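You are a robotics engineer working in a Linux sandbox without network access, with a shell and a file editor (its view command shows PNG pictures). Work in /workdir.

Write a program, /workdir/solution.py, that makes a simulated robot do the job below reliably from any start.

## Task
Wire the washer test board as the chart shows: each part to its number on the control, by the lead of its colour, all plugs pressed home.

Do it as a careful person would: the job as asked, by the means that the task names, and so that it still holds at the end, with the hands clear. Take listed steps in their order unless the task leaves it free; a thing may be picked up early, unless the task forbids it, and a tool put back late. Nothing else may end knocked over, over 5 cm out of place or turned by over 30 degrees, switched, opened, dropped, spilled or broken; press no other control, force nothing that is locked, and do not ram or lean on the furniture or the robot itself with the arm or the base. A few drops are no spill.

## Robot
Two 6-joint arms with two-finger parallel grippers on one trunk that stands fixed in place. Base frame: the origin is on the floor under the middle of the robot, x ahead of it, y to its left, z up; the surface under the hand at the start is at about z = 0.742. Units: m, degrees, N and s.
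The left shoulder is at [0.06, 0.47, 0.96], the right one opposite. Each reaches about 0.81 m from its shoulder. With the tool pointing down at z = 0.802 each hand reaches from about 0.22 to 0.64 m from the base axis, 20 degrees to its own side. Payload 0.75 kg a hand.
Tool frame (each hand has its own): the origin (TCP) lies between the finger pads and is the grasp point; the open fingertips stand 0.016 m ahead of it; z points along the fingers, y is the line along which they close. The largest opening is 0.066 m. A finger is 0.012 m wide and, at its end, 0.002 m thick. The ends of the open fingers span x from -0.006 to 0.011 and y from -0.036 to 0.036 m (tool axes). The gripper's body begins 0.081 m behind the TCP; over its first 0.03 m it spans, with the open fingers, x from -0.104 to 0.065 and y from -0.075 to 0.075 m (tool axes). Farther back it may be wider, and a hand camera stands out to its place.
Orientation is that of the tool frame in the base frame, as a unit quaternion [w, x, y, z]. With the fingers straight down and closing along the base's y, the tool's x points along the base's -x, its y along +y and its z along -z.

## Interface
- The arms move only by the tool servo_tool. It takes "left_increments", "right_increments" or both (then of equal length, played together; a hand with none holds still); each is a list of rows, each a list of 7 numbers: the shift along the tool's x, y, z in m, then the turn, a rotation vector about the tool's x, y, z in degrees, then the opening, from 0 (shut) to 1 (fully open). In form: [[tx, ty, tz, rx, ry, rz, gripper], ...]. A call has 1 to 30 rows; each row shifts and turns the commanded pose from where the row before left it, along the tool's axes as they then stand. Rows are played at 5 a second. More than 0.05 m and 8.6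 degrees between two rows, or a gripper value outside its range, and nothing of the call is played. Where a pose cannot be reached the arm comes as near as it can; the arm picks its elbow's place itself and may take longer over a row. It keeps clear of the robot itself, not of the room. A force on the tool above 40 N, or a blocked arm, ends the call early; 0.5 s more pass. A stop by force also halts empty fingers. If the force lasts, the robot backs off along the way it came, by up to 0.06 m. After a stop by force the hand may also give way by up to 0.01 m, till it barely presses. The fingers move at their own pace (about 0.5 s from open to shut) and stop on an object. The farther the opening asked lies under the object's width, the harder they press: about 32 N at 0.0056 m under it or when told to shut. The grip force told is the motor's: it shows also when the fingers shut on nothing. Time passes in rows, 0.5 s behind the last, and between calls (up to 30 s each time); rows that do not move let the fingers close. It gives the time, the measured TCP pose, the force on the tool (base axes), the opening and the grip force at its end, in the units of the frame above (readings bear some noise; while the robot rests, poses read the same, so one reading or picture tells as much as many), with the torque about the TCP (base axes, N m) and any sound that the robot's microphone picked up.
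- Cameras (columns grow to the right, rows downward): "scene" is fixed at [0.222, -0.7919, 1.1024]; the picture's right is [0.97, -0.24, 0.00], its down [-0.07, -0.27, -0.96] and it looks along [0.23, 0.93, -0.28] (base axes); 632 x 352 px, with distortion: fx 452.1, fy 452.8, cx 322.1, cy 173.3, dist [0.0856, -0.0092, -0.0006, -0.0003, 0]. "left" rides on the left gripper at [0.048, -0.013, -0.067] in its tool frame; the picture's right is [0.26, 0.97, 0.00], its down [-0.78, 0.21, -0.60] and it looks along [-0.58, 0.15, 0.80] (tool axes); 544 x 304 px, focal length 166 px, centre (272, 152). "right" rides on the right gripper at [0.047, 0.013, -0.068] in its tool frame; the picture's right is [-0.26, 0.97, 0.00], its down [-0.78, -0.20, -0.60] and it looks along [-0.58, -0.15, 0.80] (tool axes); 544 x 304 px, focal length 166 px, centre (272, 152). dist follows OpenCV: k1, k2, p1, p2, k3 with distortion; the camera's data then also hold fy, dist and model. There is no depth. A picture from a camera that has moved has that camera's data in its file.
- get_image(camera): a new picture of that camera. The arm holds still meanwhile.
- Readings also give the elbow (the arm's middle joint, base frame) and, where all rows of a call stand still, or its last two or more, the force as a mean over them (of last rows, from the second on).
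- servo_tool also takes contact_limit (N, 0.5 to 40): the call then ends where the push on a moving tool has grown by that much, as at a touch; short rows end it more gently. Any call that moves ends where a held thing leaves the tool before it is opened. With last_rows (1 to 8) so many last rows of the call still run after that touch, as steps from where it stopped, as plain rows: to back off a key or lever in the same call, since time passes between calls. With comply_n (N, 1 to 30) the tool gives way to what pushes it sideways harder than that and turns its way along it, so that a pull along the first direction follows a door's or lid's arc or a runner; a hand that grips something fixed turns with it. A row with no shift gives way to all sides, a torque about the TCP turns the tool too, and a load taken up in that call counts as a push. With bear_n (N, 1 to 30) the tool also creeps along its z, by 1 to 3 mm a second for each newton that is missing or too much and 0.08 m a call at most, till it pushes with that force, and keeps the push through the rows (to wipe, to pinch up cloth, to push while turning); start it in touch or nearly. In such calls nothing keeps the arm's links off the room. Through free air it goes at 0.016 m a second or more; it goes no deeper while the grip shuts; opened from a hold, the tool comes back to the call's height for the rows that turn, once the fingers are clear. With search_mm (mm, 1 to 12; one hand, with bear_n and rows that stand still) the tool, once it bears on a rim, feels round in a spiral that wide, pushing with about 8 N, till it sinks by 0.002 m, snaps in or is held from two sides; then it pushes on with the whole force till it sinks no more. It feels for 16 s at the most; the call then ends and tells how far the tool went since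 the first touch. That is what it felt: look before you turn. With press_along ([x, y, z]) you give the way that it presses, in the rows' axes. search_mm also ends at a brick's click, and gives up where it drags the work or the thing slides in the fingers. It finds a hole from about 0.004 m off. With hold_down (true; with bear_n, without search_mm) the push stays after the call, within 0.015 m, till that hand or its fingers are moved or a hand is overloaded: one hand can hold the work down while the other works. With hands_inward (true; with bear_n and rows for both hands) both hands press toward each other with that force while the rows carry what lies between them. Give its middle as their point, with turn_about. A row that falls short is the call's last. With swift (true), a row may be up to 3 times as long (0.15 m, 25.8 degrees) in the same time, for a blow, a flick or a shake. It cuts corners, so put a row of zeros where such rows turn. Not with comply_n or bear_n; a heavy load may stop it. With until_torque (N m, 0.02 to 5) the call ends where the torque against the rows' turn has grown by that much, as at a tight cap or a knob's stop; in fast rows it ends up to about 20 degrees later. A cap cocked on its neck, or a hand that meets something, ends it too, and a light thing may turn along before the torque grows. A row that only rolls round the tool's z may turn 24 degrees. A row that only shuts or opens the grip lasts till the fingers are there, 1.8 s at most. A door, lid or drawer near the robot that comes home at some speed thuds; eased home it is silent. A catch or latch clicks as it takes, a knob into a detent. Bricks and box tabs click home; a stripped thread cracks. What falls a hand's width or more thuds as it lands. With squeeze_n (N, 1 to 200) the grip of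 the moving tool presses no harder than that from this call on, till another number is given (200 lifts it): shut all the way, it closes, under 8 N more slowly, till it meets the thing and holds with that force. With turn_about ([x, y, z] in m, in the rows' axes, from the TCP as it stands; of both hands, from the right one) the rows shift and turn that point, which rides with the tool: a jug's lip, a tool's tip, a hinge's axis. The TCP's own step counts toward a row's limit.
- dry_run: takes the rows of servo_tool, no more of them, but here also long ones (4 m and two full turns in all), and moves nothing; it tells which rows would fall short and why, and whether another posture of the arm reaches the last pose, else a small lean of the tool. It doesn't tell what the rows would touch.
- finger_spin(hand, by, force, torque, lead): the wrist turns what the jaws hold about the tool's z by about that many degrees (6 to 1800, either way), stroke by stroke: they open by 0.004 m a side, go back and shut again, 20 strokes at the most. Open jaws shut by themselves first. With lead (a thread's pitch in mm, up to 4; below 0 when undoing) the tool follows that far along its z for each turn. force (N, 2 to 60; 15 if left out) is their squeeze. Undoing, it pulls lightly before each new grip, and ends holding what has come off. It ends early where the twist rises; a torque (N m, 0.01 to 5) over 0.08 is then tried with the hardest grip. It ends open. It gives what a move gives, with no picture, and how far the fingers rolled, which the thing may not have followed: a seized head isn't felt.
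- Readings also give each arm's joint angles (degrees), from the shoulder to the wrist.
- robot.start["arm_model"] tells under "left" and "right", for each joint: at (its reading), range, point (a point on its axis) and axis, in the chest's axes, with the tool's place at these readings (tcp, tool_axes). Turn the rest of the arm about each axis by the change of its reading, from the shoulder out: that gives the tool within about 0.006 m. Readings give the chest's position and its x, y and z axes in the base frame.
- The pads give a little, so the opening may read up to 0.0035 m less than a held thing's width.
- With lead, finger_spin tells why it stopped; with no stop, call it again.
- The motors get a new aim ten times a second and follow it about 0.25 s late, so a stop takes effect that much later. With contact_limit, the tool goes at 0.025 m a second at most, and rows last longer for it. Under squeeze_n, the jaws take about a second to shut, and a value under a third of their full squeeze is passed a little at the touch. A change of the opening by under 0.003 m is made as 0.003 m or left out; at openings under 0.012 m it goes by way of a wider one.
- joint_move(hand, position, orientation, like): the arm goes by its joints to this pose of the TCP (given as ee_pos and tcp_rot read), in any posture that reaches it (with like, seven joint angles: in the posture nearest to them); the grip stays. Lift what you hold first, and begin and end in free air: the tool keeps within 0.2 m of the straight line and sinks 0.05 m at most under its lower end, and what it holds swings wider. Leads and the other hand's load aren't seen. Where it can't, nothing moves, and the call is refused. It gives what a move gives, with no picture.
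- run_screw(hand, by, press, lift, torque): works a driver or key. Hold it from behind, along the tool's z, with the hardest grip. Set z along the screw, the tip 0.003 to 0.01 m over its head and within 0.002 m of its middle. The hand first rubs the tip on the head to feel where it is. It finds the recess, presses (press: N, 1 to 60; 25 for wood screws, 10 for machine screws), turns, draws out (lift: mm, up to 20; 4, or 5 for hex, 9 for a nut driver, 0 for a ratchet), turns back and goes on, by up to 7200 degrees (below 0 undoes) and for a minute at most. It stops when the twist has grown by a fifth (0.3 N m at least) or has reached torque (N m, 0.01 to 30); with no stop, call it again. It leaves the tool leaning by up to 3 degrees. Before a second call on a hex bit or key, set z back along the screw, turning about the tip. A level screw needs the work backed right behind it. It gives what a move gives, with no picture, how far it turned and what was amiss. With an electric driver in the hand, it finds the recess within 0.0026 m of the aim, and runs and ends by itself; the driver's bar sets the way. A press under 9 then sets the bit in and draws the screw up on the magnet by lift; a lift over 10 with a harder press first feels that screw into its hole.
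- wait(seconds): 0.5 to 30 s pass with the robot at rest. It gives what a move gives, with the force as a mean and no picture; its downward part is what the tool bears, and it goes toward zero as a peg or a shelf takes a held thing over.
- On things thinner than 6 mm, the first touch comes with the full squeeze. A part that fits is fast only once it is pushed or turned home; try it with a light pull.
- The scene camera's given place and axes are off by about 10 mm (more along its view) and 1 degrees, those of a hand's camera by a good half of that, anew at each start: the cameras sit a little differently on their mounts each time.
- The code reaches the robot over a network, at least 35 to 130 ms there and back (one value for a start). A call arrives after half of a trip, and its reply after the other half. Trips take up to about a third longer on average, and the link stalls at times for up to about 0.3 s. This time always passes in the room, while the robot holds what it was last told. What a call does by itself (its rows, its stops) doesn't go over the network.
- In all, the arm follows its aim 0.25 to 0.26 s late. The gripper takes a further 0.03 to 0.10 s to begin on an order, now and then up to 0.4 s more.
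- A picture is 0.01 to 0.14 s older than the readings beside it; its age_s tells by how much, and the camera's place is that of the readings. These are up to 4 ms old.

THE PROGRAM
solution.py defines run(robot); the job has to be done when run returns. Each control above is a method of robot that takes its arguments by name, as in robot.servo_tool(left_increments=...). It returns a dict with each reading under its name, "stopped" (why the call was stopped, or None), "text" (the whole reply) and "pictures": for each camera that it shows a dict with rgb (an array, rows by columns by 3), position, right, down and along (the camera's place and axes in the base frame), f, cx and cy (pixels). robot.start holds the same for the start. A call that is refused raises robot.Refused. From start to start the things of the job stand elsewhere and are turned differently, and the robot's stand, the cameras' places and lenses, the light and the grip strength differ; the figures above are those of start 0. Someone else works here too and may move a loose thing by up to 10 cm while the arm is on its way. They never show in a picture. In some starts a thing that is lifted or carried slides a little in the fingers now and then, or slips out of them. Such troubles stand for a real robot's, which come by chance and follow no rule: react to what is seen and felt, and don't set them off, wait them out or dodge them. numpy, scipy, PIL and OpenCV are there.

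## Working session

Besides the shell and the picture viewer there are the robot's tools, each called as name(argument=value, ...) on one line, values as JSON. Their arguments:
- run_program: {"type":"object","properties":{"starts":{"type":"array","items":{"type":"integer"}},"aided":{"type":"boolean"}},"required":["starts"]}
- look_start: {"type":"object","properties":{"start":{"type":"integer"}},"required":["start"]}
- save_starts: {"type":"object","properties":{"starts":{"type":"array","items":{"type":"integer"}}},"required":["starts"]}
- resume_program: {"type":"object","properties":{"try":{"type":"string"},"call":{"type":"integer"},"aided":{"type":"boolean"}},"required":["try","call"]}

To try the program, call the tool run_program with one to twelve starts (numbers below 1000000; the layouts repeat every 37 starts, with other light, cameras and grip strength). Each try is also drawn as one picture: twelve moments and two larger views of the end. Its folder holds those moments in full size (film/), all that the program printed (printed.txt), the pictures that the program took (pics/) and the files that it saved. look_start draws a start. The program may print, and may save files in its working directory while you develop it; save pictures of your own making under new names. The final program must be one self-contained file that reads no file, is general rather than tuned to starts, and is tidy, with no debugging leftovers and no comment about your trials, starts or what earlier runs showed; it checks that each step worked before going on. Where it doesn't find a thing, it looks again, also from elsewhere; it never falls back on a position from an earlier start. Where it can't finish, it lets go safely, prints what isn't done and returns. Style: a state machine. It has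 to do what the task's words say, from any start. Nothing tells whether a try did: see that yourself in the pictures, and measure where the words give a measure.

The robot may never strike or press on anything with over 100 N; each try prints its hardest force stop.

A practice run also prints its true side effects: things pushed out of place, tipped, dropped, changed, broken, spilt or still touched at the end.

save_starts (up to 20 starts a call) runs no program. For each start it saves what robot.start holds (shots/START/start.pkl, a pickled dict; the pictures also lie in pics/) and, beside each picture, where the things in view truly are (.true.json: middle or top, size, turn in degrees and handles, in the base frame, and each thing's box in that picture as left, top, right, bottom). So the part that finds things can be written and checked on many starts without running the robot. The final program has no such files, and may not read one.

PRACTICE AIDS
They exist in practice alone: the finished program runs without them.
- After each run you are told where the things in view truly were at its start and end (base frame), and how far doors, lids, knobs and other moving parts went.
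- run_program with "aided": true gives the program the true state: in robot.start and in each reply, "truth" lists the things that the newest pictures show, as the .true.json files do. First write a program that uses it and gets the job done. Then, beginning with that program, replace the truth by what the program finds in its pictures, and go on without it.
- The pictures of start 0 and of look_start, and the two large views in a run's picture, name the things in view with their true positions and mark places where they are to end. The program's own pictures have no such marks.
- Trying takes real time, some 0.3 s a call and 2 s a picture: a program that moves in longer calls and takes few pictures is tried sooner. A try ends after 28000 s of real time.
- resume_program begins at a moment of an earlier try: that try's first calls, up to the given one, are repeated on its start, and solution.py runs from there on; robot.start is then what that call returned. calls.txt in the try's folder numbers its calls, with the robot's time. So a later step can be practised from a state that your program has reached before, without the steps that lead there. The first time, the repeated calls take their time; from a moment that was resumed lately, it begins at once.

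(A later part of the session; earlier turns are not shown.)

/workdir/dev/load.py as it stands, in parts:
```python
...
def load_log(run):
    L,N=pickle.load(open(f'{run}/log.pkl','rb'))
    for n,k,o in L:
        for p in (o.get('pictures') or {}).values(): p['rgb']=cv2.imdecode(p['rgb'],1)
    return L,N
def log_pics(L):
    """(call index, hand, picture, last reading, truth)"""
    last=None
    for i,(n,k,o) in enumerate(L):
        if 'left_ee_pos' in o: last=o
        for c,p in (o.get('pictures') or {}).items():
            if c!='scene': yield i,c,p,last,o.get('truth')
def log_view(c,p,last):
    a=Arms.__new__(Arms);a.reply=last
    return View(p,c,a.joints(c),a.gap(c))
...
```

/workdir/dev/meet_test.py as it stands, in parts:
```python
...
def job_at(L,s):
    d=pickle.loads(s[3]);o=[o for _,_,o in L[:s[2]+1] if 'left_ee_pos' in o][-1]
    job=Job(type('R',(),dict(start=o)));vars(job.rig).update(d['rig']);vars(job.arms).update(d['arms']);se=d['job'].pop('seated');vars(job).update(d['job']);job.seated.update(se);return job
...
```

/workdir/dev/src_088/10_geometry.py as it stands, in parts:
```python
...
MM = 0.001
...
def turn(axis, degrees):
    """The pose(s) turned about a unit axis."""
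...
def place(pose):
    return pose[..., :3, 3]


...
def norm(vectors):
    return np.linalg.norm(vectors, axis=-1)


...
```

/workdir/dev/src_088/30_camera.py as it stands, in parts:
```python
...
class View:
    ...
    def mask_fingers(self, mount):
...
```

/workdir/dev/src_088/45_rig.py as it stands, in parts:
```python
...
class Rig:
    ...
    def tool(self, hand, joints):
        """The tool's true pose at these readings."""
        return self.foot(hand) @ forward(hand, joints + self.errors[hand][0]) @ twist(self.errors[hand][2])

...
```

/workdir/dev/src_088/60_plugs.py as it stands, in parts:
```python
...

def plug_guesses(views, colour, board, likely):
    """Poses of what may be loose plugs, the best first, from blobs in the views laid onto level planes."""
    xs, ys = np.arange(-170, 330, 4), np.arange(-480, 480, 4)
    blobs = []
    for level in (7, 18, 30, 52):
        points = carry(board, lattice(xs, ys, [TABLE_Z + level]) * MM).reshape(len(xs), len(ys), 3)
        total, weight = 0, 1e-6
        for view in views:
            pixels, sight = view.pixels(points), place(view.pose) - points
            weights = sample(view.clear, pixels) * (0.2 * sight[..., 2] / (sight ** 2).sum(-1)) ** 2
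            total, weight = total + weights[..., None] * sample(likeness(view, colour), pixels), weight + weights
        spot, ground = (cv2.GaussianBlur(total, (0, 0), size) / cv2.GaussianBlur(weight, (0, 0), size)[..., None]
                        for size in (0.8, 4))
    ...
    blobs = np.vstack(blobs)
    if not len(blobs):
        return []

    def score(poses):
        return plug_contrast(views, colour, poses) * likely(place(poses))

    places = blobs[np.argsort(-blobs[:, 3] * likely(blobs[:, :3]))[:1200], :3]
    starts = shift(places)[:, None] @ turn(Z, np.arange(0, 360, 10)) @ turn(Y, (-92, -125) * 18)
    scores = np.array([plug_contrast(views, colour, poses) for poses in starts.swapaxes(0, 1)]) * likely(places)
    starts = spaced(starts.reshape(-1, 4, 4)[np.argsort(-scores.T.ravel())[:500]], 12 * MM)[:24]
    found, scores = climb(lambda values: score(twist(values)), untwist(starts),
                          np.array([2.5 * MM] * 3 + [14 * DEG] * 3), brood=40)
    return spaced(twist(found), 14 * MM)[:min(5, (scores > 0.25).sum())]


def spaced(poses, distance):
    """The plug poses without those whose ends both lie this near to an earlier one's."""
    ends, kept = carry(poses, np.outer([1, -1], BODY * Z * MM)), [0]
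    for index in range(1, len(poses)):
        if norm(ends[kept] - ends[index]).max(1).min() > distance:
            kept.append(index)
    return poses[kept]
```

```bash
cd /workdir && cat src/80_job.py
```

```text
# ---------------------------------------------------------------- the job

# The chart: the parts from left to right, each with its lead's colour and its number on the control.
CHART = (("coin drop", "yellow", 2), ("door lock", "red", 1), ("water valve", "blue", 4),
         ("level switch", "green", 5), ("drain pump", "black", 3))
SOCKETS = {colour: ((0, y), (CONTROL_X, CONTROL_YS[number - 1])) for y, (_, colour, number) in zip(PART_YS, CHART)}
ORDER = ("green", "blue", "black", "red", "yellow")
OPEN, WIDE_OPEN = 0.032, 0.044
# Tries at a socket: how many before it is put off, how many in all, and at which its lead is laid down anew.
FIRST_TRIES, MOST_TRIES, FRESH_STARTS = 5, 9, (4, 7)
SURE, POSSIBLE, FAINT = 0.62, 0.48, 0.33
# Yaw, tilt and lean of a hand that looks onto a spot.
VIEW_ANGLES = ((-70, 0, 17), (-70, 20, 0), (-70, 0, -17), (-50, 15, 20), (-70, -5, 0), (-90, 15, -20))
# Ways for a hand to leave the work: a roll, then a step ahead and to the left with the fingers raised.
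EXITS = ((0, 0, 0, 0), (-55, 0, 0, 0), (55, 0, 0, 0), (-115, 0, -0.02, 0), (115, 0, 0.02, 0), (0, 0.04, 0, 30))


class Job:
    """The state machine: each state is a method that returns the next one."""

    def __init__(self, robot):
        self.rig, self.seated, self.begun, self.snapped = Rig(), set(), set(), set()
        self.arms = Arms(robot, self.rig)
        self.plan = Planner(self.arms, self.seated)
        self.loose = {colour: [] for colour in SOCKETS}
        self.tries = {socket: 0 for pair in SOCKETS.values() for socket in pair}
        self.views, self.turns, self.misses, self.low = [], [], [], {}
        self.bearings, self.angles = itertools.cycle((0, 180, 90, -90)), itertools.cycle(VIEW_ANGLES)
        self.passes = self.mishaps = self.inspections = 0
        self.disturbed = False
        self.colour = self.socket = self.inserter = None
        self.plug = self.anchor = self.holder = self.held = None

    # Moving about

    def on_board(self, x, y, z):
        return carry(self.rig.board, np.array([[x, y, z]]) * MM)[0]

    def rest_pose(self, hand):
        return tool_pose([0.3, 0.38 * SIDE[hand], 1.02])

    def aloft(self, hand):
        return self.rig.board is None or self.arms.pose(hand)[2, 3] > self.rig.board[2, 3] + 0.05

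    def go(self, goals, pace=1.0):
        """Travel to poses, rising first and sinking last where they lie low."""
        routes = {}
        for hand, goal in goals.items():
            ends = (self.arms.pose(hand), goal)
            level = 0.785 + min(0.13, 0.02 + 0.5 * apart(*ends)[0])
            routes[hand] = [self.plan.ease(hand, shift((level - end[2, 3]) * Z) @ end)
                            for end in ends if end[2, 3] < level - 0.02] + [goal]
        self.arms.move(routes, pace)

    def rest(self, *hands):
        goals = {hand: self.rest_pose(hand) for hand in hands}
        goals = {hand: pose for hand, pose in goals.items() if apart(self.arms.pose(hand), pose)[0] > 0.05}
        if goals:
            self.go(goals)

    def withdraw(self, hand, exits):
        """Rise gently from the work; where a lead has caught on the hand, sink back and slip out another way."""
        start = self.low[hand]
        for force, (roll, x, y, tilt) in itertools.product((20, 27), exits):
            dodges = [self.plan.ease(hand, shift([x, y, rise]) @ start @ turn(Y, -tilt), leeway, 6)
                      for rise, leeway in ((0.01, 0.003), (0.15, 0.01))]
            joints = self.rig.joints(hand, np.array([start, *dodges]))
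            joints[:, 5] -= SIDE[hand] * roll
            route = [start, *self.rig.tool(hand, np.clip(joints, *JOINT_LIMITS))]
            try:
                self.arms.move({hand: route}, contact_limit=force)
                break
            except Mishap:
                note("snagged", force, roll, tilt, place(self.arms.pose(hand) - start) / MM, mmdeg(inverse(start) @ self.arms.pose(hand))[3:])  #D
                self.disturbed = True
                self.arms.move({hand: start}, 0.6)

    # Looking

    def look_from(self, hand, wish, *leeway):
        self.go({hand: self.plan.ease(hand, wish, *leeway)})
        return self.arms.look(hand)

    def scan(self, spot):
        """Three views onto a spot, by the nearer hand; over the board it stays above the leads' arches."""
        hand = "left" if spot[1] > 0 else "right"
        self.rest(OTHER[hand])
        self.arms.opening[hand] = FULL_GAP
        distance = 0.2 - 0.07 * ramp(abs((spot - place(self.rig.board)) @ self.rig.board[:3, 1]), 0.13, 0.22)
        stand_off = shift(distance * np.array([0.2, 0, -1]))
        return [self.look_from(hand, tool_pose(spot, yaw * SIDE[hand], tilt) @ turn(X, lean), 0.02, 15, stand_off)
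                for yaw, tilt, lean in itertools.islice(self.angles, 3)]

    def first_sight(self, hand):
        """Find where the camera sits on this hand, and with it the board; after a mishap, from elsewhere."""
        arms, rig, views = self.arms, self.rig, [self.arms.look(hand)]
        told = inverse(forward(hand, views[0].joints)) @ views[0].told_pose
        for x, y in ((0.3, 0.2), (0.37, 0.05), (0.42, -0.05), (0.32, 0), (0.42, 0.14), (0.34, -0.1)):
            arms.move({hand: tool_pose([x, y * SIDE[hand], 1.03])})
            views.append(arms.look(hand))
            if len(views) > 2 + self.mishaps % 4:
                rig.mount[hand], share = fit_mount(views, told)
                view = arms.look(hand)
                seen = share > 0.6 and rig.learn(view, find_board(view))
                note("mount", hand, share, seen)  #D
                if seen:
                    return
                del rig.mount[hand]
        raise Mishap("the board was not found")

    def loose_plugs(self, views, colour):
        """The poses of the loose plugs of this colour that the views show best, and how sure that is."""
        found = [locate_plug(views_of(views, place(guess)) or views, colour, guess)
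                 for guess in plug_guesses(views, colour, self.rig.board, self.plan.likely)]
        if not found:
            return [], 0
        poses, sureness = (np.array(part) for part in zip(*found))
        sureness -= 0.3 * (1 - self.plan.likely(place(poses)))
        sureness -= 0.04 * self.failures(poses, 0.015)
        note("seen", colour, *[np.r_[place(inverse(self.rig.board) @ p) / MM, s * 100] for p, s in zip(poses, sureness)])  #D
        plugs = []
        for index in np.argsort(-sureness)[:(sureness > min(SURE, sureness.max()) - 0.08).sum()]:
            if all(norm(place(poses[index] - other)) > 0.016 for other in plugs):
                plugs.append(poses[index])
        return plugs[:2 - len(self.seated.intersection(SOCKETS[colour]))], sureness.max()

    # Holding

    def stations(self):
        return {self.inserter: Planner.REAR, OTHER[self.inserter]: Planner.FRONT}

    def failures(self, poses, radius):
        """How often a pick has failed this near to each pose."""
        return sum(norm(place(poses) - miss) < radius for miss in self.misses)

    def straddle(self, hand, pose, plug):
        """Bring the fingers down on both sides of a plug; where a neighbour is in the way, from behind or ahead."""
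        arms, along = self.arms, unit(plug[:3, 2] * [1, 1, 0])
        station = (carry(pose, PAD[None])[0] - place(plug)) @ along
        arms.move({hand: backed(pose, 0.014)}, 0.4)
        lag = arms.lag(hand)
        for offset in (0, -0.022 - station, 0.026 - station):
            start = shift(offset * along) @ pose
            if offset:
                arms.move({hand: backed(np.array([pose, start]), 0.02)}, 0.4, lag)
            if arms.sink(hand, start, lag) < 7 * MM:
                arms.settle(hand, start, pose[:3, 1])
            note("straddle", offset, place(inverse(arms.pose(hand)) @ start) / MM)  #D
            if place(inverse(arms.pose(hand)) @ start)[2] < 6 * MM:
                if offset:
                    arms.move({hand: pose}, 0.15)
                    arms.settle(hand, pose, pose[:3, 1])
                if arms.force(hand)[2] > 11:
                    note("eased", arms.force(hand))  #D
                    arms.move({hand: arms.pose(hand)}, 0.3, lag)
                return True
        return False

    def held_pose(self):
        if not self.arms.grips(self.holder):
            raise Mishap("the plug has slipped out")
        return self.arms.pose(self.holder) @ self.held

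    def measure_held(self, hands):
        """Look at the held plug with these hands' cameras and correct its pose in the grip; gives the views."""
        self.held_pose()
        views = [self.arms.look(hand) for hand in hands]
        expected = squared_up(self.held, self.arms.gap(self.holder))
        held, fit = fit_held(views, self.colour, self.arms.pose(self.holder), expected)
        note("held", *hands, fit.share, fit.met, place(held)[::2] / MM, grip_angle(held), "moved", grip_roll(held), (place(held) - place(self.held))[::2] / MM, grip_angle(held) - grip_angle(self.held))  #D
        shot("held", views, self.arms.pose(self.holder) @ held)  #D
        if fit.share > 0.33:
            self.held = squared_up(held, self.arms.gap(self.holder))
        elif len(hands) > 1:
            raise Mishap("the plug is not to be seen between the fingers")
        return views

    def shut_on(self, hand, plug, kinds):
        """Shut a hand on a plug at this pose; False unless the gap tells of one of these kinds of grip."""
        held = inverse(self.arms.pose(hand)) @ plug
        self.arms.grip(hand, 0)
        self.low.clear()
        note("shut", hand, self.arms.gap(hand) / MM, place(held) / MM, grip_angle(held), grip_roll(held))  #D
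        if grip_kind(self.arms.gap(hand)) not in kinds:
            return False
        self.holder, self.held = hand, squared_up(held, self.arms.gap(hand))
        return True

    def let_go(self, hand, distance=0.05):
        """Open a hand and take it away: backward in free air, upward from the work."""
        self.arms.grip(hand, max(OPEN, self.arms.opening[hand]))
        if hand == self.holder:
            self.holder = None
        if self.aloft(hand):
            self.arms.move({hand: backed(self.arms.pose(hand), distance)}, 0.6)
        else:
            self.low[hand] = shift(0.025 * Z) @ self.arms.pose(hand)
            self.withdraw(hand, EXITS)

    def ready(self):
        """Whether the plug is held so that it can be pressed home: by its rear, and at a good angle."""
        pads = grip_place(self.held)
        grips = np.array([inverse(self.held), self.plan.insertion(self.socket)[1]])
        cost, least = self.plan.pressing(self.holder, self.socket, grips)
        return (self.arms.gap(self.holder) > 14 * MM and norm(pads[:2]) < 5.5 and pads[2] < 4
                and 5 < grip_angle(self.held) < 72 and cost < least + 8)

    def rank(self, socket):
        """Of a lead's sockets the one farther to its hand's side comes first: the other end is to lie out there."""
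        return 0.3 * socket[0] - SIDE[self.plan.insertion(socket)[0]] * socket[1]

    def root(self):
        """Where the lead is plugged in already, if it is."""
        sockets = self.seated.intersection(SOCKETS[self.colour])
        return self.on_board(*sockets.pop(), 30) if sockets else None

    def free_spot(self, aside):
        """A place on the table this far (mm) to the holder's side, in easy reach and clear of the other leads."""
        spots = np.array([self.on_board(x, SIDE[self.holder] * aside, TABLE_Z) for x in range(-20, 101, 20)])
        others = [plug for colour in SOCKETS if colour != self.colour for plug in self.loose[colour]]
        room = norm(spots[:, None] - np.reshape(others, (-1, 3))).min(1, initial=0.1)
        away, stretch = norm(spots - self.on_board(*self.socket, 0)), norm(spots - SHOULDER[self.holder])
        return spots[(room - 0.3 * away - 4 * np.maximum(0, stretch - 0.5) ** 2).argmax()]

    # Plugging in

    def depth(self, leeway=6 * MM):
        """How far the held plug's tip lies below the socket's mouth; beside the mouth it counts as above it."""
        miss = carry(inverse(self.plan.socket_pose(self.socket)) @ self.held_pose(), TIP * [Z] * MM)[0] - TIP * Z * MM
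        return miss[2] if norm(miss[:2]) < leeway else -2 * MM

    def skim(self, lag):
        """Set the tip down on a bare spot beside the mouth and run it across, pushing a lead out of the way."""
        arms, hand = self.arms, self.holder
        pose = self.plan.socket_pose(self.socket) @ inverse(self.held)
        for bearing in itertools.islice(self.bearings, 4):
            way = turn(Z, heading(place(pose) - SHOULDER[hand]) + bearing)[:3, 0]
            start = shift(-0.016 * way) @ pose
            arms.move({hand: shift(0.015 * Z) @ [arms.pose(hand), start]}, 0.3, lag)
            arms.bear(hand, shift(-2 * MM * Z) @ start, 1, lag)
            note("skim", bearing, mmdeg(inverse(self.plan.socket_pose(self.socket)) @ self.held_pose())[:3])  #D
            if arms.pose(hand)[2, 3] < pose[2, 3] + 1.5 * MM:
                break
        for length in (-0.008, 0.004, 0.018):
            arms.move({hand: shift(length * way - MM * Z) @ pose}, 0.1, lag)
            note("   to", mmdeg(inverse(self.plan.socket_pose(self.socket)) @ self.held_pose())[:3])  #D
        arms.move({hand: shift([0.015 * way + 2 * MM * Z, 2 * MM * Z]) @ pose}, 0.3, lag)

    def touch_down(self, lag):
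        """Lower the tip onto the mouth, clearing leads away that it meets; gives the pose to press from and the lag."""
        arms, hand = self.arms, self.holder
        pose = self.plan.socket_pose(self.socket, -3 * MM) @ inverse(self.held)
        for attempt in range(4):
            if attempt:
                self.skim(lag)
            arms.settle(hand, shift((5 if attempt else 6) * MM * Z) @ pose, Z)
            note("hover", mmdeg(inverse(self.plan.socket_pose(self.socket)) @ arms.pose(hand) @ self.held), arms.joints(hand))  #D
            settled = arms.lag(hand)
            arms.bear(hand, pose, 2, settled)
            note("pressed", 2, "snap" in arms.sounds, mmdeg(inverse(self.plan.socket_pose(self.socket)) @ self.held_pose()), np.array(arms.reply[hand + "_contact_force"]))  #D
            if self.depth(4 * MM) > -1.5 * MM:
                break
        return pose, settled

    def feel_in(self, pose, lag):
        """Work the plug's tip into the mouth, feeling for it if need be; gives the pose to press from."""
        arms, hand = self.arms, self.holder
        for wiggles in (0, 5):
            if self.depth() < 3 * MM:
                arms.bear(hand, pose, 9, lag, wiggles)
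                note("pressed", 9, "snap" in arms.sounds, mmdeg(inverse(self.plan.socket_pose(self.socket)) @ self.held_pose()), np.array(arms.reply[hand + "_contact_force"]))  #D
        if self.depth() > 2.3 * MM:
            return pose
        arms.bear(hand, pose, 0, lag)
        arms.search(hand)
        note("pressed", 9, "search", "snap" in arms.sounds, mmdeg(inverse(self.plan.socket_pose(self.socket)) @ self.held_pose()), np.array(arms.reply[hand + "_contact_force"]))  #D
< truncated lines 279-404 >
...root()
        if len(plugs) > 1 and norm(place(plugs[1]) - self.on_board(*self.socket, 0)) < SLACK:
            self.anchor = place(plugs[1])
        return self.rake

    def rake(self):
        """If the plug lies badly for picking, draw it over the table with the fingertips."""
        trouble = (self.plan.pick(self.plug, self.stations())[0] + 4.5) * (1 + self.failures(self.plug, 0.03))
        if trouble < 14:
            return self.pick
        cost, hand, (start, end) = self.plan.stroke(self.plug, self.stations())
        note("rake", trouble, cost, hand, *(place(inverse(self.rig.board) @ backed(p, -0.016)) / MM for p in (start, end)))  #D
        if cost > min(trouble - 8, 25):
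            return self.pick
        self.rest(OTHER[hand])
        self.arms.opening[hand] = 8 * MM
        self.go({hand: shift(0.028 * Z) @ start}, 0.6)
        lag = self.arms.lag(hand)
        height = max(0, self.arms.sink(hand, start, lag) - 3 * MM)
        note("stroke", height / MM)  #D
        self.arms.move({hand: shift(height * Z) @ [start, end]}, 0.15, lag)
        self.arms.move({hand: shift(0.05 * Z) @ end}, 0.4, lag)
        self.loose[self.colour] = [place(end)]
        return self.choose

    def pick(self):
        """Close in on the plug, looking on the way, and grip it."""
        arms, plug, failures = self.arms, self.plug, self.failures(self.plug, 0.018)
        cost, hand, pose = self.plan.pick(plug, self.stations(), whim=4 * failures)
        self.misses.append(place(plug))
        self.rest(OTHER[hand])
        arms.opening[hand] = WIDE_OPEN
        for distance in (0.07, 0.025):
            if cost > UNREACHABLE:
                return self.choose
            if distance > 0.05:
                self.go({hand: backed(pose, distance)})
            else:
                arms.move({hand: backed(pose, distance)}, 0.3)
            self.views = [arms.look(hand), *self.views[:3]]
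            plug, sureness = locate_plug(self.views, self.colour, plug)
            shot("pick", self.views[:1], plug)  #D
            cost, hand, pose = self.plan.pick(plug, {hand: self.stations()[hand]}, pose)
            note("pick", hand, sureness, cost, place(inverse(self.rig.board) @ plug) / MM, plug[2, :3] / DEG, mmdeg(inverse(plug) @ pose)[3:])  #D
            if sureness < POSSIBLE - 0.05 * min(failures, 2):
                return self.choose
        arms.opening[hand] = (2 * np.abs(pose[:3, 1] @ plug[:3, :3]) @ BODY + 9) * MM
        askew = 8 < abs(grip_roll(inverse(pose) @ plug)) < 75
        if self.straddle(hand, pose, plug) and self.shut_on(hand, plug, ["narrow", "wide"] + ["across"] * int(askew)):
            return self.lift
        self.let_go(hand)
        return self.choose

    def lift(self):
        """Raise the plug and see how it sits between the fingers."""
        self.arms.move({self.holder: backed(self.arms.pose(self.holder), 0.06)}, 0.5)
        self.measure_held([self.holder])
        self.misses.pop()
        return self.draw_out if self.tries[self.socket] > 1 else self.meet

    def draw_out(self):
        """Stretch a lead that is plugged in out to the side and raise it so, which frees it from under the parts."""
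        hand, root = self.holder, self.root()
        outward = self.rig.board[:3, :3] @ [-0.1, SIDE[hand], 0]
        if root is not None and (root - place(self.rig.board)) @ outward > 0.06:
            wishes = (tool_pose(root + length * unit(outward + rise * Z), -70 * SIDE[hand])
                      for length, rise in ((0.17, 0.3), (0.275, 0), (0.275, 0.5), (0.26, 1.2)))
            first, *others = (self.plan.ease(hand, wish, 0.005, 30) for wish in wishes)
            note("draw out")  #D
            self.go({hand: first}, 0.6)
            self.arms.move({hand: others}, 0.4)
            self.measure_held([hand])
        return self.meet

    def meet(self):
        """Bring the plug to where the hands can pass it on till the inserter has it by its rear, tip forward."""
        arms, hand = self.arms, self.holder
        cost, plug, turns = self.plan.handover(hand, self.held, self.socket, self.anchor, self.passes)
        self.passes += 1
        if cost > UNREACHABLE or self.passes > 4:
            note("no handover")  #D
            return self.put_down
        note("meet", cost, place(inverse(self.rig.board) @ plug) / MM, plug[2, :3], *[self.rig.joints(h, plug @ g) for h, g in [(self.holder, inverse(self.held))] + turns])  #D
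        self.plug, self.turns = plug, list(turns)
        pose = plug @ inverse(self.held)
        way = place(pose - arms.pose(hand))
        rise = max(0, way[2]) * 0.4 * Z + 0.3 * way
        if self.anchor is None:
            # A free lead goes up over its own place, so that it drags no other along.
            rise = way[2] * np.array([0, 0.12 * SIDE[hand], 0.9])
        arms.move({hand: [self.plan.ease(hand, shift(rise) @ arms.pose(hand), angle=30), pose]}, 0.8)
        return self.hand_over

    def hand_over(self):
        """The free hand takes the plug; where it shuts on the other's fingers, it tries farther from them."""
        arms, giver = self.arms, self.holder
        hand, grip = self.turns.pop(0)

        def goal(spacing=0.0):
            plug = self.held_pose()
            plug = plug @ turn(Z, 0 if plug[:3, 0] @ self.plug[:3, 0] > 0 else 180)
            return plug @ shift(-np.sign(grip[2, 2]) * spacing * Z) @ grip

        arms.opening[hand] = WIDE_OPEN
        distance, angle = apart(arms.pose(hand), goal())
        route = [backed(goal(), 0.03)]
        if distance > 0.12 or angle > 70:
            route = [backed(arms.pose(hand), 0.04)] * int(distance < 0.12) + [backed(goal(), 0.09)] + route
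        arms.move({hand: route})
        kinds = [("wide", "across", "narrow")[np.digitize(abs(grip_roll(inverse(grip))), (15, 75))]]
        for attempt, spacing in enumerate(np.array([1.5 * ("across" in kinds), 2, 4, 0]) * MM):
            self.measure_held(HANDS)
            if self.held_pose()[:3, 2] @ self.plug[:3, 2] < np.cos(22 * DEG):
                raise Mishap("the plug has turned between the fingers")
            pose = goal(spacing)
            arms.move({hand: pose}, 0.3)
            if arms.settle(hand, pose, pose[:3, 1]) and apart(pose, goal(spacing))[0] < 5 * MM:
                if self.shut_on(hand, self.held_pose(), kinds if attempt < 3 else ("narrow", "wide")):
                    break
            arms.grip(hand, WIDE_OPEN)
            arms.move({hand: backed(goal(), 0.03)}, 0.5)
        else:
            raise Mishap("the other hand got no hold of the plug")
        self.let_go(giver)
        if self.turns:
            return self.hand_over
        self.measure_held(HANDS)
        arms.move({giver: [backed(arms.pose(giver), 0.05), self.rest_pose(giver)]})
        return self.carry if self.ready() else self.meet

    def carry(self):
        """Bring the plug over its socket, laying a hanging end of the lead down beside the board."""
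        arms, hand = self.arms, self.holder
        hover = self.plan.socket_pose(self.socket, 0.03) @ inverse(self.held)
        route = []
        if self.anchor is None:
            spot = self.free_spot(min(420, SIDE[hand] * self.socket[1] + 320))
            foot = self.on_board(*self.socket, TABLE_Z)
            self.anchor = foot + 0.18 * unit(spot - foot) + 0.03 * X
            arms.move({hand: [self.plan.ease(hand, shift(0.08 * Z) @ arms.pose(hand)),
                              self.plan.ease(hand, put(hover, spot + 0.4 * Z), 0.02, 40)]}, 0.6)
            arms.wait(6)
            route = [put(hover, spot + 0.15 * Z)]
        self.loose[self.colour] = [self.anchor]
        span = place(hover) - self.anchor
        route.append(shift(max(0.06, np.sqrt(max(0, TAUT ** 2 - norm(span[:2]) ** 2)) - span[2]) * Z) @ hover)
        arms.move({hand: [self.plan.ease(hand, pose, 0.015, 25) for pose in route]}, 0.6)
        arms.wait(2)
        arms.move({hand: hover}, 0.4)
        return self.insert

    def insert(self):
        """Line the plug's tip up with the socket's mouth, clear of leads, and press it in."""
        arms, hand = self.arms, self.holder
        for attempt in range(4):
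            view, = self.measure_held([hand])
            if not self.ready():
                break
            self.rig.learn(view)
            above, near, hover = (self.plan.socket_pose(self.socket, height) @ inverse(self.held)
                                  for height in (0.028, 0.012, 0.003))
            arms.move({hand: near}, 0.3)
            free_lag = arms.lag(hand)
            arms.move({hand: hover}, 0.3)
            self.begun.add(self.socket)
            self.snapped.discard(self.socket)
            pose, lag = self.touch_down(free_lag)
            self.press_home(self.feel_in(pose, lag), lag)
            if self.socket not in self.snapped:
                self.measure_held([hand])
            if self.socket in self.snapped or self.depth() > 3 * MM:
                return self.check
            arms.move({hand: above}, 0.3, free_lag)
            self.begun.remove(self.socket)
        return self.meet

    def check(self):
        """Let the plug stand and see if it is home; else press anew, and pull it out if a lead is caught under it."""
        arms, hand, socket = self.arms, self.holder or self.inserter, self.socket
        for attempt in range(4):
            grip = self.plan.regrip(hand, socket)
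            self.face_socket(hand, grip)
            gap = seat_gap(arms.look(hand), self.rig.board, socket)
            if gap is None:
                gap = 1.4 * MM if socket in self.snapped else 4.5 * MM
            if gap < (1.2 + 0.6 * attempt if socket in self.snapped else attempt - 2) * MM:
                self.seated.add(socket)
                break
            plug = self.plan.socket_pose(socket, gap - 9 * MM)
            lag = self.seize(hand, plug, grip)
            if not self.holder:
                self.loose[self.colour] = [place(plug)]
                break
            if attempt >= 3 - (socket in self.snapped) and self.passes < 5 and self.pull_out(plug @ grip, lag):
                self.passes += 1
                self.anchor = place(plug) - 0.1 * Z if self.root() is None else self.root()
                return self.carry
            self.press_home(plug @ grip, lag)
        else:
            self.let_go(hand)
            return self.choose
        self.begun.remove(socket)
        self.let_go(hand)
        return self.choose

    def unplug(self):
        """Where a lead's loose end cannot be got at, take the lead up again by its seated plug."""
        self.socket, = self.seated.intersection(SOCKETS[self.colour])
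        hand = self.inserter = self.plan.insertion(self.socket)[0]
        plug, grip = self.plan.socket_pose(self.socket, -9 * MM), self.plan.regrip(hand, self.socket)
        self.seated.remove(self.socket)
        self.begun.add(self.socket)
        self.anchor = None
        self.face_socket(hand, grip)
        lag = self.seize(hand, plug, grip)
        return self.meet if self.holder and self.pull_out(plug @ grip, lag) else self.check

    def inspect(self):
        """Look at each seated plug; one that is gone or has come up is taken in hand again."""
        self.arms.sounds.discard("pop")
        self.disturbed, self.inspections = False, self.inspections + 1
        for hand in HANDS:
            self.rest(OTHER[hand])
            self.arms.opening[hand] = OPEN
            for socket in sorted(self.seated):
                inserter, grip = self.plan.insertion(socket)
                if inserter == hand and self.tries[socket] < MOST_TRIES:
                    wish = self.low[hand] = backed(self.plan.socket_pose(socket, 0.02) @ grip, 0.035)
                    self.go({hand: self.plan.ease(hand, shift(0.11 * Z) @ wish, 0.01, 8)})
                    gaps = (seat_gap(self.look_from(hand, wish @ turn(X, lean), 0.003), self.rig.board, socket)
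                            for lean in (0, 12, -12))
                    if not any(gap is not None and gap < (1 + 0.2 * self.tries[socket]) * MM for gap in gaps):
                        self.seated.remove(socket)
                        self.begun.add(socket)
                    self.withdraw(hand, EXITS)
        note("inspected", len(self.seated))  #D
        return self.choose

    def recover(self):
        """After a mishap: clear the empty hands away, then go on with the held plug or look for it again."""
        self.mishaps, self.disturbed = self.mishaps + 1, True
        stop = self.arms.reply["stopped"] or ""
        if self.holder and (self.socket in self.begun or self.mishaps > 4 or not self.arms.grips(self.holder)):
            fallen = place(self.arms.pose(self.holder)) * [1, 1, 0] + self.on_board(0, 0, TABLE_Z) * Z
            self.holder, self.loose[self.colour] = None, [fallen]
        for hand in HANDS:
            if hand != self.holder and apart(self.arms.pose(hand), self.rest_pose(hand))[0] > 0.05:
                if hand in stop and hand in self.low and self.aloft(hand):
                    self.withdraw(hand, self.plan.random.permutation(EXITS[1:]))
                self.let_go(hand, 0.08)
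                self.rest(hand)
        if self.holder:
            return self.draw_out if self.mishaps < 3 else self.put_down
        return self.choose if self.colour else self.survey

    def put_down(self):
        """Lay the held plug beside the board, or on its bare middle if the lead is too short, to begin anew."""
        hand, spot, root = self.holder, self.free_spot(245), self.root()
        if root is not None and norm(spot - root) > 0.27:
            spot = self.on_board(55, -100 * SIDE[hand], BOARD_Z)
        self.rest(OTHER[hand])
        wish = tool_pose(spot + 0.05 * Z, heading(spot - SHOULDER[hand]), 20)
        self.go({hand: self.plan.ease(hand, wish, 0.01, 30)}, 0.6)
        self.let_go(hand)
        self.loose[self.colour] = [spot]
        return self.choose

    def finish(self):
        """End with both hands empty and clear of the work."""
        if self.holder:
            self.put_down()
        self.rest(*HANDS)

    def report(self):
        for part, colour, number in CHART:
            for socket, name in zip(SOCKETS[colour], (f"the {part}", f"control {number}")):
                if socket not in self.seated:
                    print(f"Not done: the {colour} lead is not plugged into {name}.")


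def run(robot):
    job = Job(robot)
    state, mishaps = job.survey, 0
    state = resume(job, robot) or state  #D
    while state:
        snap(job, state.__name__)  #D
        try:
            state = state()
        except (Mishap, robot.Refused) as mishap:
            print(f"In {state.__name__}: {mishap}")
            note("MISHAP", state.__name__, mishap)  #D
            mishaps += 1
            state = job.recover if mishaps < 20 else job.finish if mishaps < 24 else None
    job.report()
```

```bash
cd /workdir && sed -n 275,410p src/80_job.py; cat /tmp/t.py
```

```text
            return pose
        arms.bear(hand, pose, 0, lag)
        arms.search(hand)
        note("pressed", 9, "search", "snap" in arms.sounds, mmdeg(inverse(self.plan.socket_pose(self.socket)) @ self.held_pose()), np.array(arms.reply[hand + "_contact_force"]))  #D
        self.measure_held([hand])
        return shift(place((self.held_pose() - pose @ self.held) @ shift(TIP * Z * MM))) @ pose

    def press(self, pose, lag, force, wiggles=5):
        """Press down on the held plug from the height that it has got to; a negative force pulls."""
        sunk = self.arms.pose(self.holder)[2, 3] - pose[2, 3] - 2 * MM * (force > 0)
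        self.arms.bear(self.holder, shift(sunk * Z) @ pose, force, lag, wiggles)
        if wiggles: note("pressed", force, "snap" in self.arms.sounds, mmdeg(inverse(self.plan.socket_pose(self.socket)) @ self.held_pose()), np.array(self.arms.reply[self.holder + "_contact_force"]))  #D

    def press_home(self, pose, lag):
        """While the tip is in the mouth, press harder and straighter till it snaps, and once more; then ease off."""
        hardest = 14
        for force, depth in ((12, 0.8), (16, 1.8), (20, 2.2), (24, 2.5), (28, 2.5), (20, 2.5)):
            if "snap" not in self.arms.sounds and depth * MM < self.depth() < 11 * MM:
                self.press(pose, lag, force)
                lag, hardest = lag + 0.5 * self.arms.side_load(self.holder), max(hardest, force)
        if "snap" not in self.arms.sounds:
            self.press(pose, lag, -3, 0)
        if "snap" in self.arms.sounds:
            self.press(pose, lag, min(hardest + 4, 28))
            self.press(pose, lag, -3, 0)
            self.arms.sounds.remove("snap")
            self.snapped.add(self.socket)

    def pull_out(self, pose, lag):
        """Draw the held plug out of its socket again; False if it does not come."""
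        for force in range(-20, -57, -6):
            self.press(pose, lag, force)
            if self.depth() < 0:
                self.arms.move({self.holder: shift(0.03 * Z) @ pose}, 0.3, lag)
                self.measure_held([self.holder])
                self.arms.sounds.discard("pop")
                self.begun.remove(self.socket)
                return True
        self.press(pose, lag, 3, 0)
        return False

    def face_socket(self, hand, grip):
        """Open a hand, and bring it over the socket unless it is there."""
        pose = self.plan.socket_pose(self.socket) @ grip
        self.rest(OTHER[hand])
        self.holder = None
        self.arms.grip(hand, OPEN)
        if apart(self.arms.pose(hand), pose)[0] > 0.03:
            self.go({hand: backed(pose, 0.05)})
            self.arms.move({hand: backed(pose, 0.015)}, 0.4)

    def seize(self, hand, plug, grip):
        """Shut a hand on a plug that stands in the socket; gives the arm's lag."""
        for distance in (0.012, 0):
            self.arms.move({hand: backed(plug @ grip, distance)}, 0.4)
        if not self.arms.settle(hand, plug @ grip, Z):
            raise Mishap("the fingers do not get round the plug")
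        lag = self.arms.lag(hand)
        self.shut_on(hand, plug, ("wide", "across"))
        return lag

    # States

    def survey(self):
        """Calibrate the cameras and the arms on the board, and note where the leads lie."""
        arms, rig, views = self.arms, self.rig, []
        rig.forget()
        arms.opening = {hand: FULL_GAP for hand in HANDS}
        arms.move({hand: self.rest_pose(hand) for hand in HANDS})
        for hand, side in SIDE.items():
            self.first_sight(hand)
            for x, y, z, yaw, tilt, roll in ((30, 100, 160, 30, -5, 0), (0, 60, 130, -15, 25, 0),
                                             (70, 80, 170, -70, 0, 0), (-20, 120, 250, -80, 70, 100),
                                             (60, 200, 250, -110, 60, 140), (130, 230, 150, -80, 5, 0),
                                             (30, 260, 140, -95, 0, 0), (-50, 230, 150, -60, 0, 0)):
                wish = tool_pose(np.array([x, y * side, z]) * MM, yaw * side, tilt) @ turn(Z, -roll * side)
                views.append(self.look_from(hand, rig.board @ wish))
                rig.learn(views[-1], doubt=4)
            note("survey", hand, len(rig.sightings[hand]))  #D
            self.rest(hand)
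            if len(rig.sightings[hand]) < 8 - min(self.mishaps, 3):
                raise Mishap("the views of the board do not agree")
        for view in views:
            view.pose = rig.tool(view.hand, view.joints) @ rig.mount[view.hand]
        for colour in SOCKETS:
            self.loose[colour] = [place(plug) for plug in self.loose_plugs(views, colour)[0]]
        return self.choose

    def choose(self):
        """Take up the next empty socket, of each lead the outer one first."""
        if "pop" in self.arms.sounds:
            return self.inspect
        for most in (FIRST_TRIES, MOST_TRIES):
            for colour in ORDER:
                for socket in sorted(SOCKETS[colour], key=self.rank):
                    if socket not in self.seated and self.tries[socket] < most:
                        self.tries[socket] += 1
                        self.colour, self.socket, self.inserter = colour, socket, self.plan.insertion(socket)[0]
                        self.passes, self.mishaps, self.disturbed = 0, 0, True
                        note("=====", colour, socket, self.inserter)  #D
                        stuck = self.tries[socket] in FRESH_STARTS and self.root() is not None
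                        return self.check if socket in self.begun else self.unplug if stuck else self.find
        return self.inspect if self.disturbed and self.inspections < 5 else self.finish

    def find(self):
        """Look for the lead's loose plugs, first where they were last seen, and choose one."""
        spots = [self.on_board(x, y, TABLE_Z) for x, y in lattice((-30, 140), (-290, -90, 90, 290))]
        last = np.mean(self.loose[self.colour] or spots[:1], 0)
        hunches, finds = [(0.4 - 0.2 * norm(spot - last), spot) for spot in (last, *spots)], []
        while hunches and len(finds) < 20:
            spot = max(hunches, key=lambda hunch: hunch[0])[1]
            views = self.scan(spot)
            plugs, sureness = self.loose_plugs(views, self.colour)
            again = any(norm(place(plug - other)) < 6 * MM for plug in plugs[:1] for find in finds for other in find[2])
            sureness += 0.06 * again
            if all(sureness >= find[0] for find in finds):
                self.views = views
            finds.append((sureness, spot, plugs))
            if sureness > SURE and (again or min(norm(place(plug) - spot) for plug in plugs) < 0.08):
                break
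            if sureness > FAINT:
                hunches.append((sureness, place(plugs[0])))
            hunches = [(hope, spot) for hope, spot in hunches
                       if sum(norm(spot - find[1]) < 0.035 for find in finds) < (2 if hope > 0.4 else 1)]
        sureness, _, plugs = max(finds, key=lambda find: find[0])
        if sureness < POSSIBLE - 0.04 * min(self.tries[self.socket] - 1, 3):
            return self.choose
        plugs.sort(key=lambda plug: self.plan.pick(plug, self.stations())[0] + 8 * self.failures(plug, 0.012))
        self.plug, self.loose[self.colour] = plugs[0], [place(plug) for plug in plugs]
        self.anchor = self.root()
        if len(plugs) > 1 and norm(place(plugs[1]) - self.on_board(*self.socket, 0)) < SLACK:
            self.anchor = place(plugs[1])
        return self.rake

    def rake(self):
        """If the plug lies badly for picking, draw it over the table with the fingertips."""
exec(open('/workdir/dev/meet_test.py').read())
L,N=load_log('runs/088_start2048')
S=[n for n in N if n[0]=='state'];j=job_at(L,[s for s in S if s[1]=='pick' and s[2]>540][0]);true=j.plug;rig=j.rig
V={}
for i,c,p,last,tr in log_pics(L):
    if 348<i<546:
        v=log_view(c,p,last);v.mask_fingers(rig.mount[c]);v.pose=rig.tool(c,v.joints)@rig.mount[c];V[i]=v
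import inspect
src=inspect.getsource(plug_guesses).replace("    starts = spaced(","    d=norm(blobs[:,:3]-place(true));print('blob',blobs[d<6*MM,3].max(initial=0),'cut',np.sort(blobs[:,3]*likely(blobs[:,:3]))[-1200],len(blobs));d=norm(places-place(true));print('n',(d<8*MM).sum(),scores[:,d<8*MM].max(initial=0),np.sort(scores.ravel())[[-1,-500]])\n    starts = spaced(")
exec(src)
for e in (354,360,366,532,538,544): plug_guesses([V[e-4],V[e-2],V[e]],'black',rig.board,j.plan.likely)
```

```bash
cd /workdir && cat src/10_geometry.py; cat dev/build.py
```

```text
import itertools

import cv2
import numpy as np
from scipy.optimize import least_squares
from scipy.spatial.transform import Rotation

MM = 0.001
DEG = np.pi / 180
X, Y, Z = np.eye(3)
HANDS = ("left", "right")
OTHER = {"left": "right", "right": "left"}


# ---------------------------------------------------------------- geometry

def twist(values):
    """The 4 x 4 pose(s) of a shift (m) and a rotation vector (rad)."""
    values = np.asarray(values, float)
    flat = values.reshape(-1, 6)
    poses = np.tile(np.eye(4), (len(flat), 1, 1))
    poses[:, :3, :3] = Rotation.from_rotvec(flat[:, 3:]).as_matrix()
    poses[:, :3, 3] = flat[:, :3]
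    return poses.reshape(values.shape[:-1] + (4, 4))


def untwist(poses):
    flat = poses.reshape(-1, 4, 4)
    turns = Rotation.from_matrix(flat[:, :3, :3]).as_rotvec()
    return np.c_[flat[:, :3, 3], turns].reshape(poses.shape[:-2] + (6,))


def shift(vectors):
    poses = np.tile(np.eye(4), np.shape(vectors)[:-1] + (1, 1))
    poses[..., :3, 3] = vectors
    return poses


def turn(axis, degrees):
    """The pose(s) turned about a unit axis."""
    angle = np.asarray(degrees, float)[..., None, None] * DEG
    cross = np.zeros((4, 4))
    cross[[2, 0, 1], [1, 2, 0]] = axis
    cross -= cross.T
    return np.eye(4) + np.sin(angle) * cross + (1 - np.cos(angle)) * (cross @ cross)


def inverse(poses):
    return np.linalg.inv(poses)


def carry(poses, points):
    """Points (n x 3) taken through one pose or through each of several."""
    return points @ np.swapaxes(poses[..., :3, :3], -1, -2) + poses[..., None, :3, 3]


def place(pose):
    return pose[..., :3, 3]


def put(pose, position):
    """The same orientation at another position."""
    return shift(position - place(pose)) @ pose


def norm(vectors):
    return np.linalg.norm(vectors, axis=-1)


def unit(vectors):
    return vectors / np.maximum(norm(vectors), 1e-12)[..., None]


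def heading(vectors):
    return np.arctan2(vectors[..., 1], vectors[..., 0]) / DEG


def wrap(degrees, period=360):
    return (degrees + period / 2) % period - period / 2


def apart(first, second):
    """Distance (m) and angle (degrees) between two poses."""
    step = untwist(inverse(first) @ second)
    return norm(step[..., :3]), norm(step[..., 3:]) / DEG


def lattice(*axes):
    return np.stack(np.meshgrid(*axes, indexing="ij"), -1).reshape(-1, len(axes)).astype(float)


def ramp(values, low, high):
    return np.clip((values - low) / (high - low), 0, 1)
"""build solution.py from src/*.py; --debug (log), --main file, --set 'code', --resume run_dir index (state at or before log index)"""
import sys,glob,pickle
a=sys.argv[1:]
src=''.join(open(f).read() for f in sorted(glob.glob('/workdir/src/*.py')))
if '--main' in a: src+='\n\n'+open(a[a.index('--main')+1]).read()
if '--set' in a: src+='\n\n'+a[a.index('--set')+1]+'\n'
if '--resume' in a:
    i=a.index('--resume');R=[]
    for run,idx in zip(a[i+1::2],a[i+2::2]):
        L,N=pickle.load(open(run+'/log.pkl','rb'))
        st=[n for n in N if n[0]=='state' and n[2]<=int(idx)][-1];o=[o for _,_,o in L[:st[2]+1] if 'left_ee_pos' in o][-1]
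        R.append((list(o['left_ee_pos'])+list(o['right_ee_pos']),st[1],st[3]));print('resume state',run,st[1],'log index',st[2])
    src+='\nRESUME=%r\n'%(R,)
if '--debug' in a: src+='\n\n'+open('/workdir/dev/debug.py').read()
else: src=''.join(l for l in src.splitlines(True) if not l.rstrip().endswith('#D'))
open('/workdir/solution.py','w').write(src)
compile(src,'solution.py','exec')
print(len(src.splitlines()),'lines')
```

```bash
cd /workdir && cat dev/meet_test.py | head -40; grep -n "def climb" -A22 src/*.py; cat > /tmp/t2.py <<'EOF'
exec(open('/workdir/dev/meet_test.py').read())
import time,inspect
L,N=load_log('runs/088_start2048')
S=[n for n in N if n[0]=='state'];j=job_at(L,[s for s in S if s[1]=='pick' and s[2]>540][0]);true=j.plug;rig=j.rig
V={}
for i,c,p,last,tr in log_pics(L):
    if 348<i<546:
        v=log_view(c,p,last);v.mask_fingers(rig.mount[c]);v.pose=rig.tool(c,v.joints)@rig.mount[c];V[i]=v
src0=open('/workdir/src/60_plugs.py').read()
src0=src0[src0.index('def plug_guesses'):src0.index('def spaced')]
variants={'base':[],
 'more':[('[:500]','[:1500]'),('[:24]','[:60]')],
 'lvl':[('(7, 18, 30, 52)','(8, 18, 30, 52)')],
 'roll':[('@ turn(Y, (-92, -125) * 18)','@ turn(Y, (-92, -125) * 18) @ turn(Z, 45)')],
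 'roll+more':[('@ turn(Y, (-92, -125) * 18)','@ turn(Y, (-92, -125) * 18) @ turn(Z, 45)'),('[:500]','[:1500]'),('[:24]','[:48]')],
}
for name,subs in variants.items():
    s=src0
    for a,b in subs: assert a in s; s=s.replace(a,b)
    exec(s)
    out=[];t=time.process_time()
    for e in (354,360,366,532,538,544):
        g=plug_guesses([V[e-4],V[e-2],V[e]],'black',rig.board,j.plan.likely)
        d=norm(place(np.array(g))-place(true))/MM if len(g) else np.array([999])
        out.append((int(d.argmin()),round(float(d.min()),1)))
    print(name,out,round((time.process_time()-t)/6,1))
EOF
python3 /tmp/t2.py
```

```text
exec(open('/workdir/dev/load.py').read())
def note(*a): pass
def job_at(L,s):
    d=pickle.loads(s[3]);o=[o for _,_,o in L[:s[2]+1] if 'left_ee_pos' in o][-1]
    job=Job(type('R',(),dict(start=o)));vars(job.rig).update(d['rig']);vars(job.arms).update(d['arms']);se=d['job'].pop('seated');vars(job).update(d['job']);job.seated.update(se);return job
if __name__=='__main__' and 'meet_test' in sys.argv[0]:
  for r in sys.argv[1:]:
    L,N=pickle.load(open('runs/'+r+'/log.pkl','rb'))
    for s in [n for n in N if n[0]=='state' and n[1]=='meet']:
        j=job_at(L,s)
        if j.anchor is not None: continue
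        c,P,t=j.plan.handover(j.holder,j.held,j.socket,None,0)
        if P is None: continue
        print(j.colour[:3],'%.1f'%c,int(grip_angle(j.held)),(place(P)*100).round().astype(int),'ax%.1f'%P[0,2],'side%.1f'%(SIDE[t[-1][0]]*(P@t[-1][1])[2,1]),j.arms.joints(j.holder).round().astype(int),*[j.rig.joints(h,P@g).round().astype(int) for h,g in [(j.holder,inverse(j.held))]+t])
src/20_edges.py:128:def climb(score, starts, spread, rounds=6, brood=60):
src/20_edges.py-129-    """Random hill climbing from each row of starts; gives the rows and scores, best first."""
src/20_edges.py-130-    random = np.random.default_rng(0)
src/20_edges.py-131-    rows = np.arange(len(starts))
src/20_edges.py-132-    for size in np.geomspace(1, 0.25, rounds):
src/20_edges.py-133-        steps = random.normal(size=(len(starts), brood, len(spread))) * spread * size
src/20_edges.py-134-        steps[:, 0] = 0
src/20_edges.py-135-        trials = starts[:, None] + steps
src/20_edges.py-136-        scores = score(trials.reshape(-1, len(spread))).reshape(-1, brood)
src/20_edges.py-137-        starts = trials[rows, scores.argmax(1)]
src/20_edges.py-138-    order = np.argsort(-scores.max(1))
src/20_edges.py-139-    return starts[order], scores.max(1)[order]
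base [(0, 4.9), (4, 77.5), (4, 101.9), (0, 2.4), (0, 108.6), (0, 2.0)] 0.7
more [(0, 5.3), (0, 4.2), (2, 101.1), (0, 1.8), (0, 2.7), (0, 0.6)] 0.8
lvl [(0, 4.5), (3, 77.5), (1, 99.9), (0, 3.7), (2, 109.8), (0, 2.0)] 0.7
roll [(0, 5.6), (0, 106.1), (3, 73.6), (0, 4.1), (0, 109.0), (0, 1.7)] 0.7
roll+more [(0, 2.7), (0, 2.5), (1, 99.7), (0, 1.3), (0, 109.0), (0, 1.5)] 0.8
```

```bash
cd /workdir && python3 - <<'EOF'
s=open('/tmp/t2.py').read()
a=s.index("variants=");b=s.index("for name,subs")
s=s[:a]+"""variants={
 'm80':[('[:500]','[:2000]'),('[:24]','[:80]')],
 'm120':[('[:500]','[:3000]'),('[:24]','[:120]')],
 'm80r8':[('[:500]','[:2000]'),('[:24]','[:80]'),('brood=40','rounds=9, brood=50')],
 'm80r8s8':[('[:500]','[:2000]'),('[:24]','[:100]'),('brood=40','rounds=9, brood=50'),('12 * MM)[','9 * MM)[')],
}
"""+s[b:]
open('/tmp/t2.py','w').write(s)
EOF
python3 /tmp/t2.py; ls dev
```

```text
m80 [(0, 5.5), (0, 3.3), (2, 100.7), (0, 4.1), (0, 1.9), (0, 2.5)] 0.9
m120 [(0, 4.3), (0, 2.5), (4, 101.6), (0, 2.1), (0, 1.6), (0, 2.5)] 1.1
m80r8 [(0, 6.1), (0, 1.2), (2, 101.3), (0, 3.5), (0, 3.4), (0, 1.3)] 1.1
m80r8s8 [(0, 3.6), (0, 3.6), (0, 1.9), (3, 3.8), (0, 1.2), (0, 1.2)] 1.3
across.py
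along.py
ba.py
boards.pkl
boards0.pkl
bot0.py
bot1.py
bot2.py
build.py
calib1.pkl
calib1.py
calib2.py
calib3.py
calib4.py
calib5.py
calls.py
carrylook.py
debug.py
descent.py
drags.py
drops.py
ed.py
escmain.py
exp.py
final.py
findset.py
finger_ba.py
first.py
fric.py
fric2.py
grid.py
handmain.py
hang.py
held0.pkl
held3.pkl
heldset.py
hist.py
ins.py
kin.py
lagof.py
land.py
lay.py
lib0.py
load.py
lost.py
m_collect.py
m_collect2.py
m_deck.py
meet_test.py
mkfind.py
mkmounts.py
mont.py
mountpic.py
mounts.pkl
near.py
nolog.py
ortho.py
path.py
pic.py
picks.py
plot.py
presses.py
probe_lift.py
radial.py
seat.py
seat2.py
seat3.py
sheet.py
shots.py
snags.py
snapmain.py
sock.py
src_020
src_022
src_028
src_040
src_044
src_060
src_064
src_065
src_066
src_076
src_079
src_080
src_088
st.sh
stations.py
stats.py
stiff.py
t_aim.py
t_dims.py
t_find.py
t_find2.py
t_held.py
t_held2.py
t_held3.py
t_held4.py
t_held5.py
t_hue.py
t_mount.py
t_mount2.py
t_ortho.py
t_plan.py
t_plugs.py
t_seat.py
t_seat2.py
t_seat3.py
tails.py
tr.py
truth.py
where.py
why.py
wrap.py
zoom.py
```

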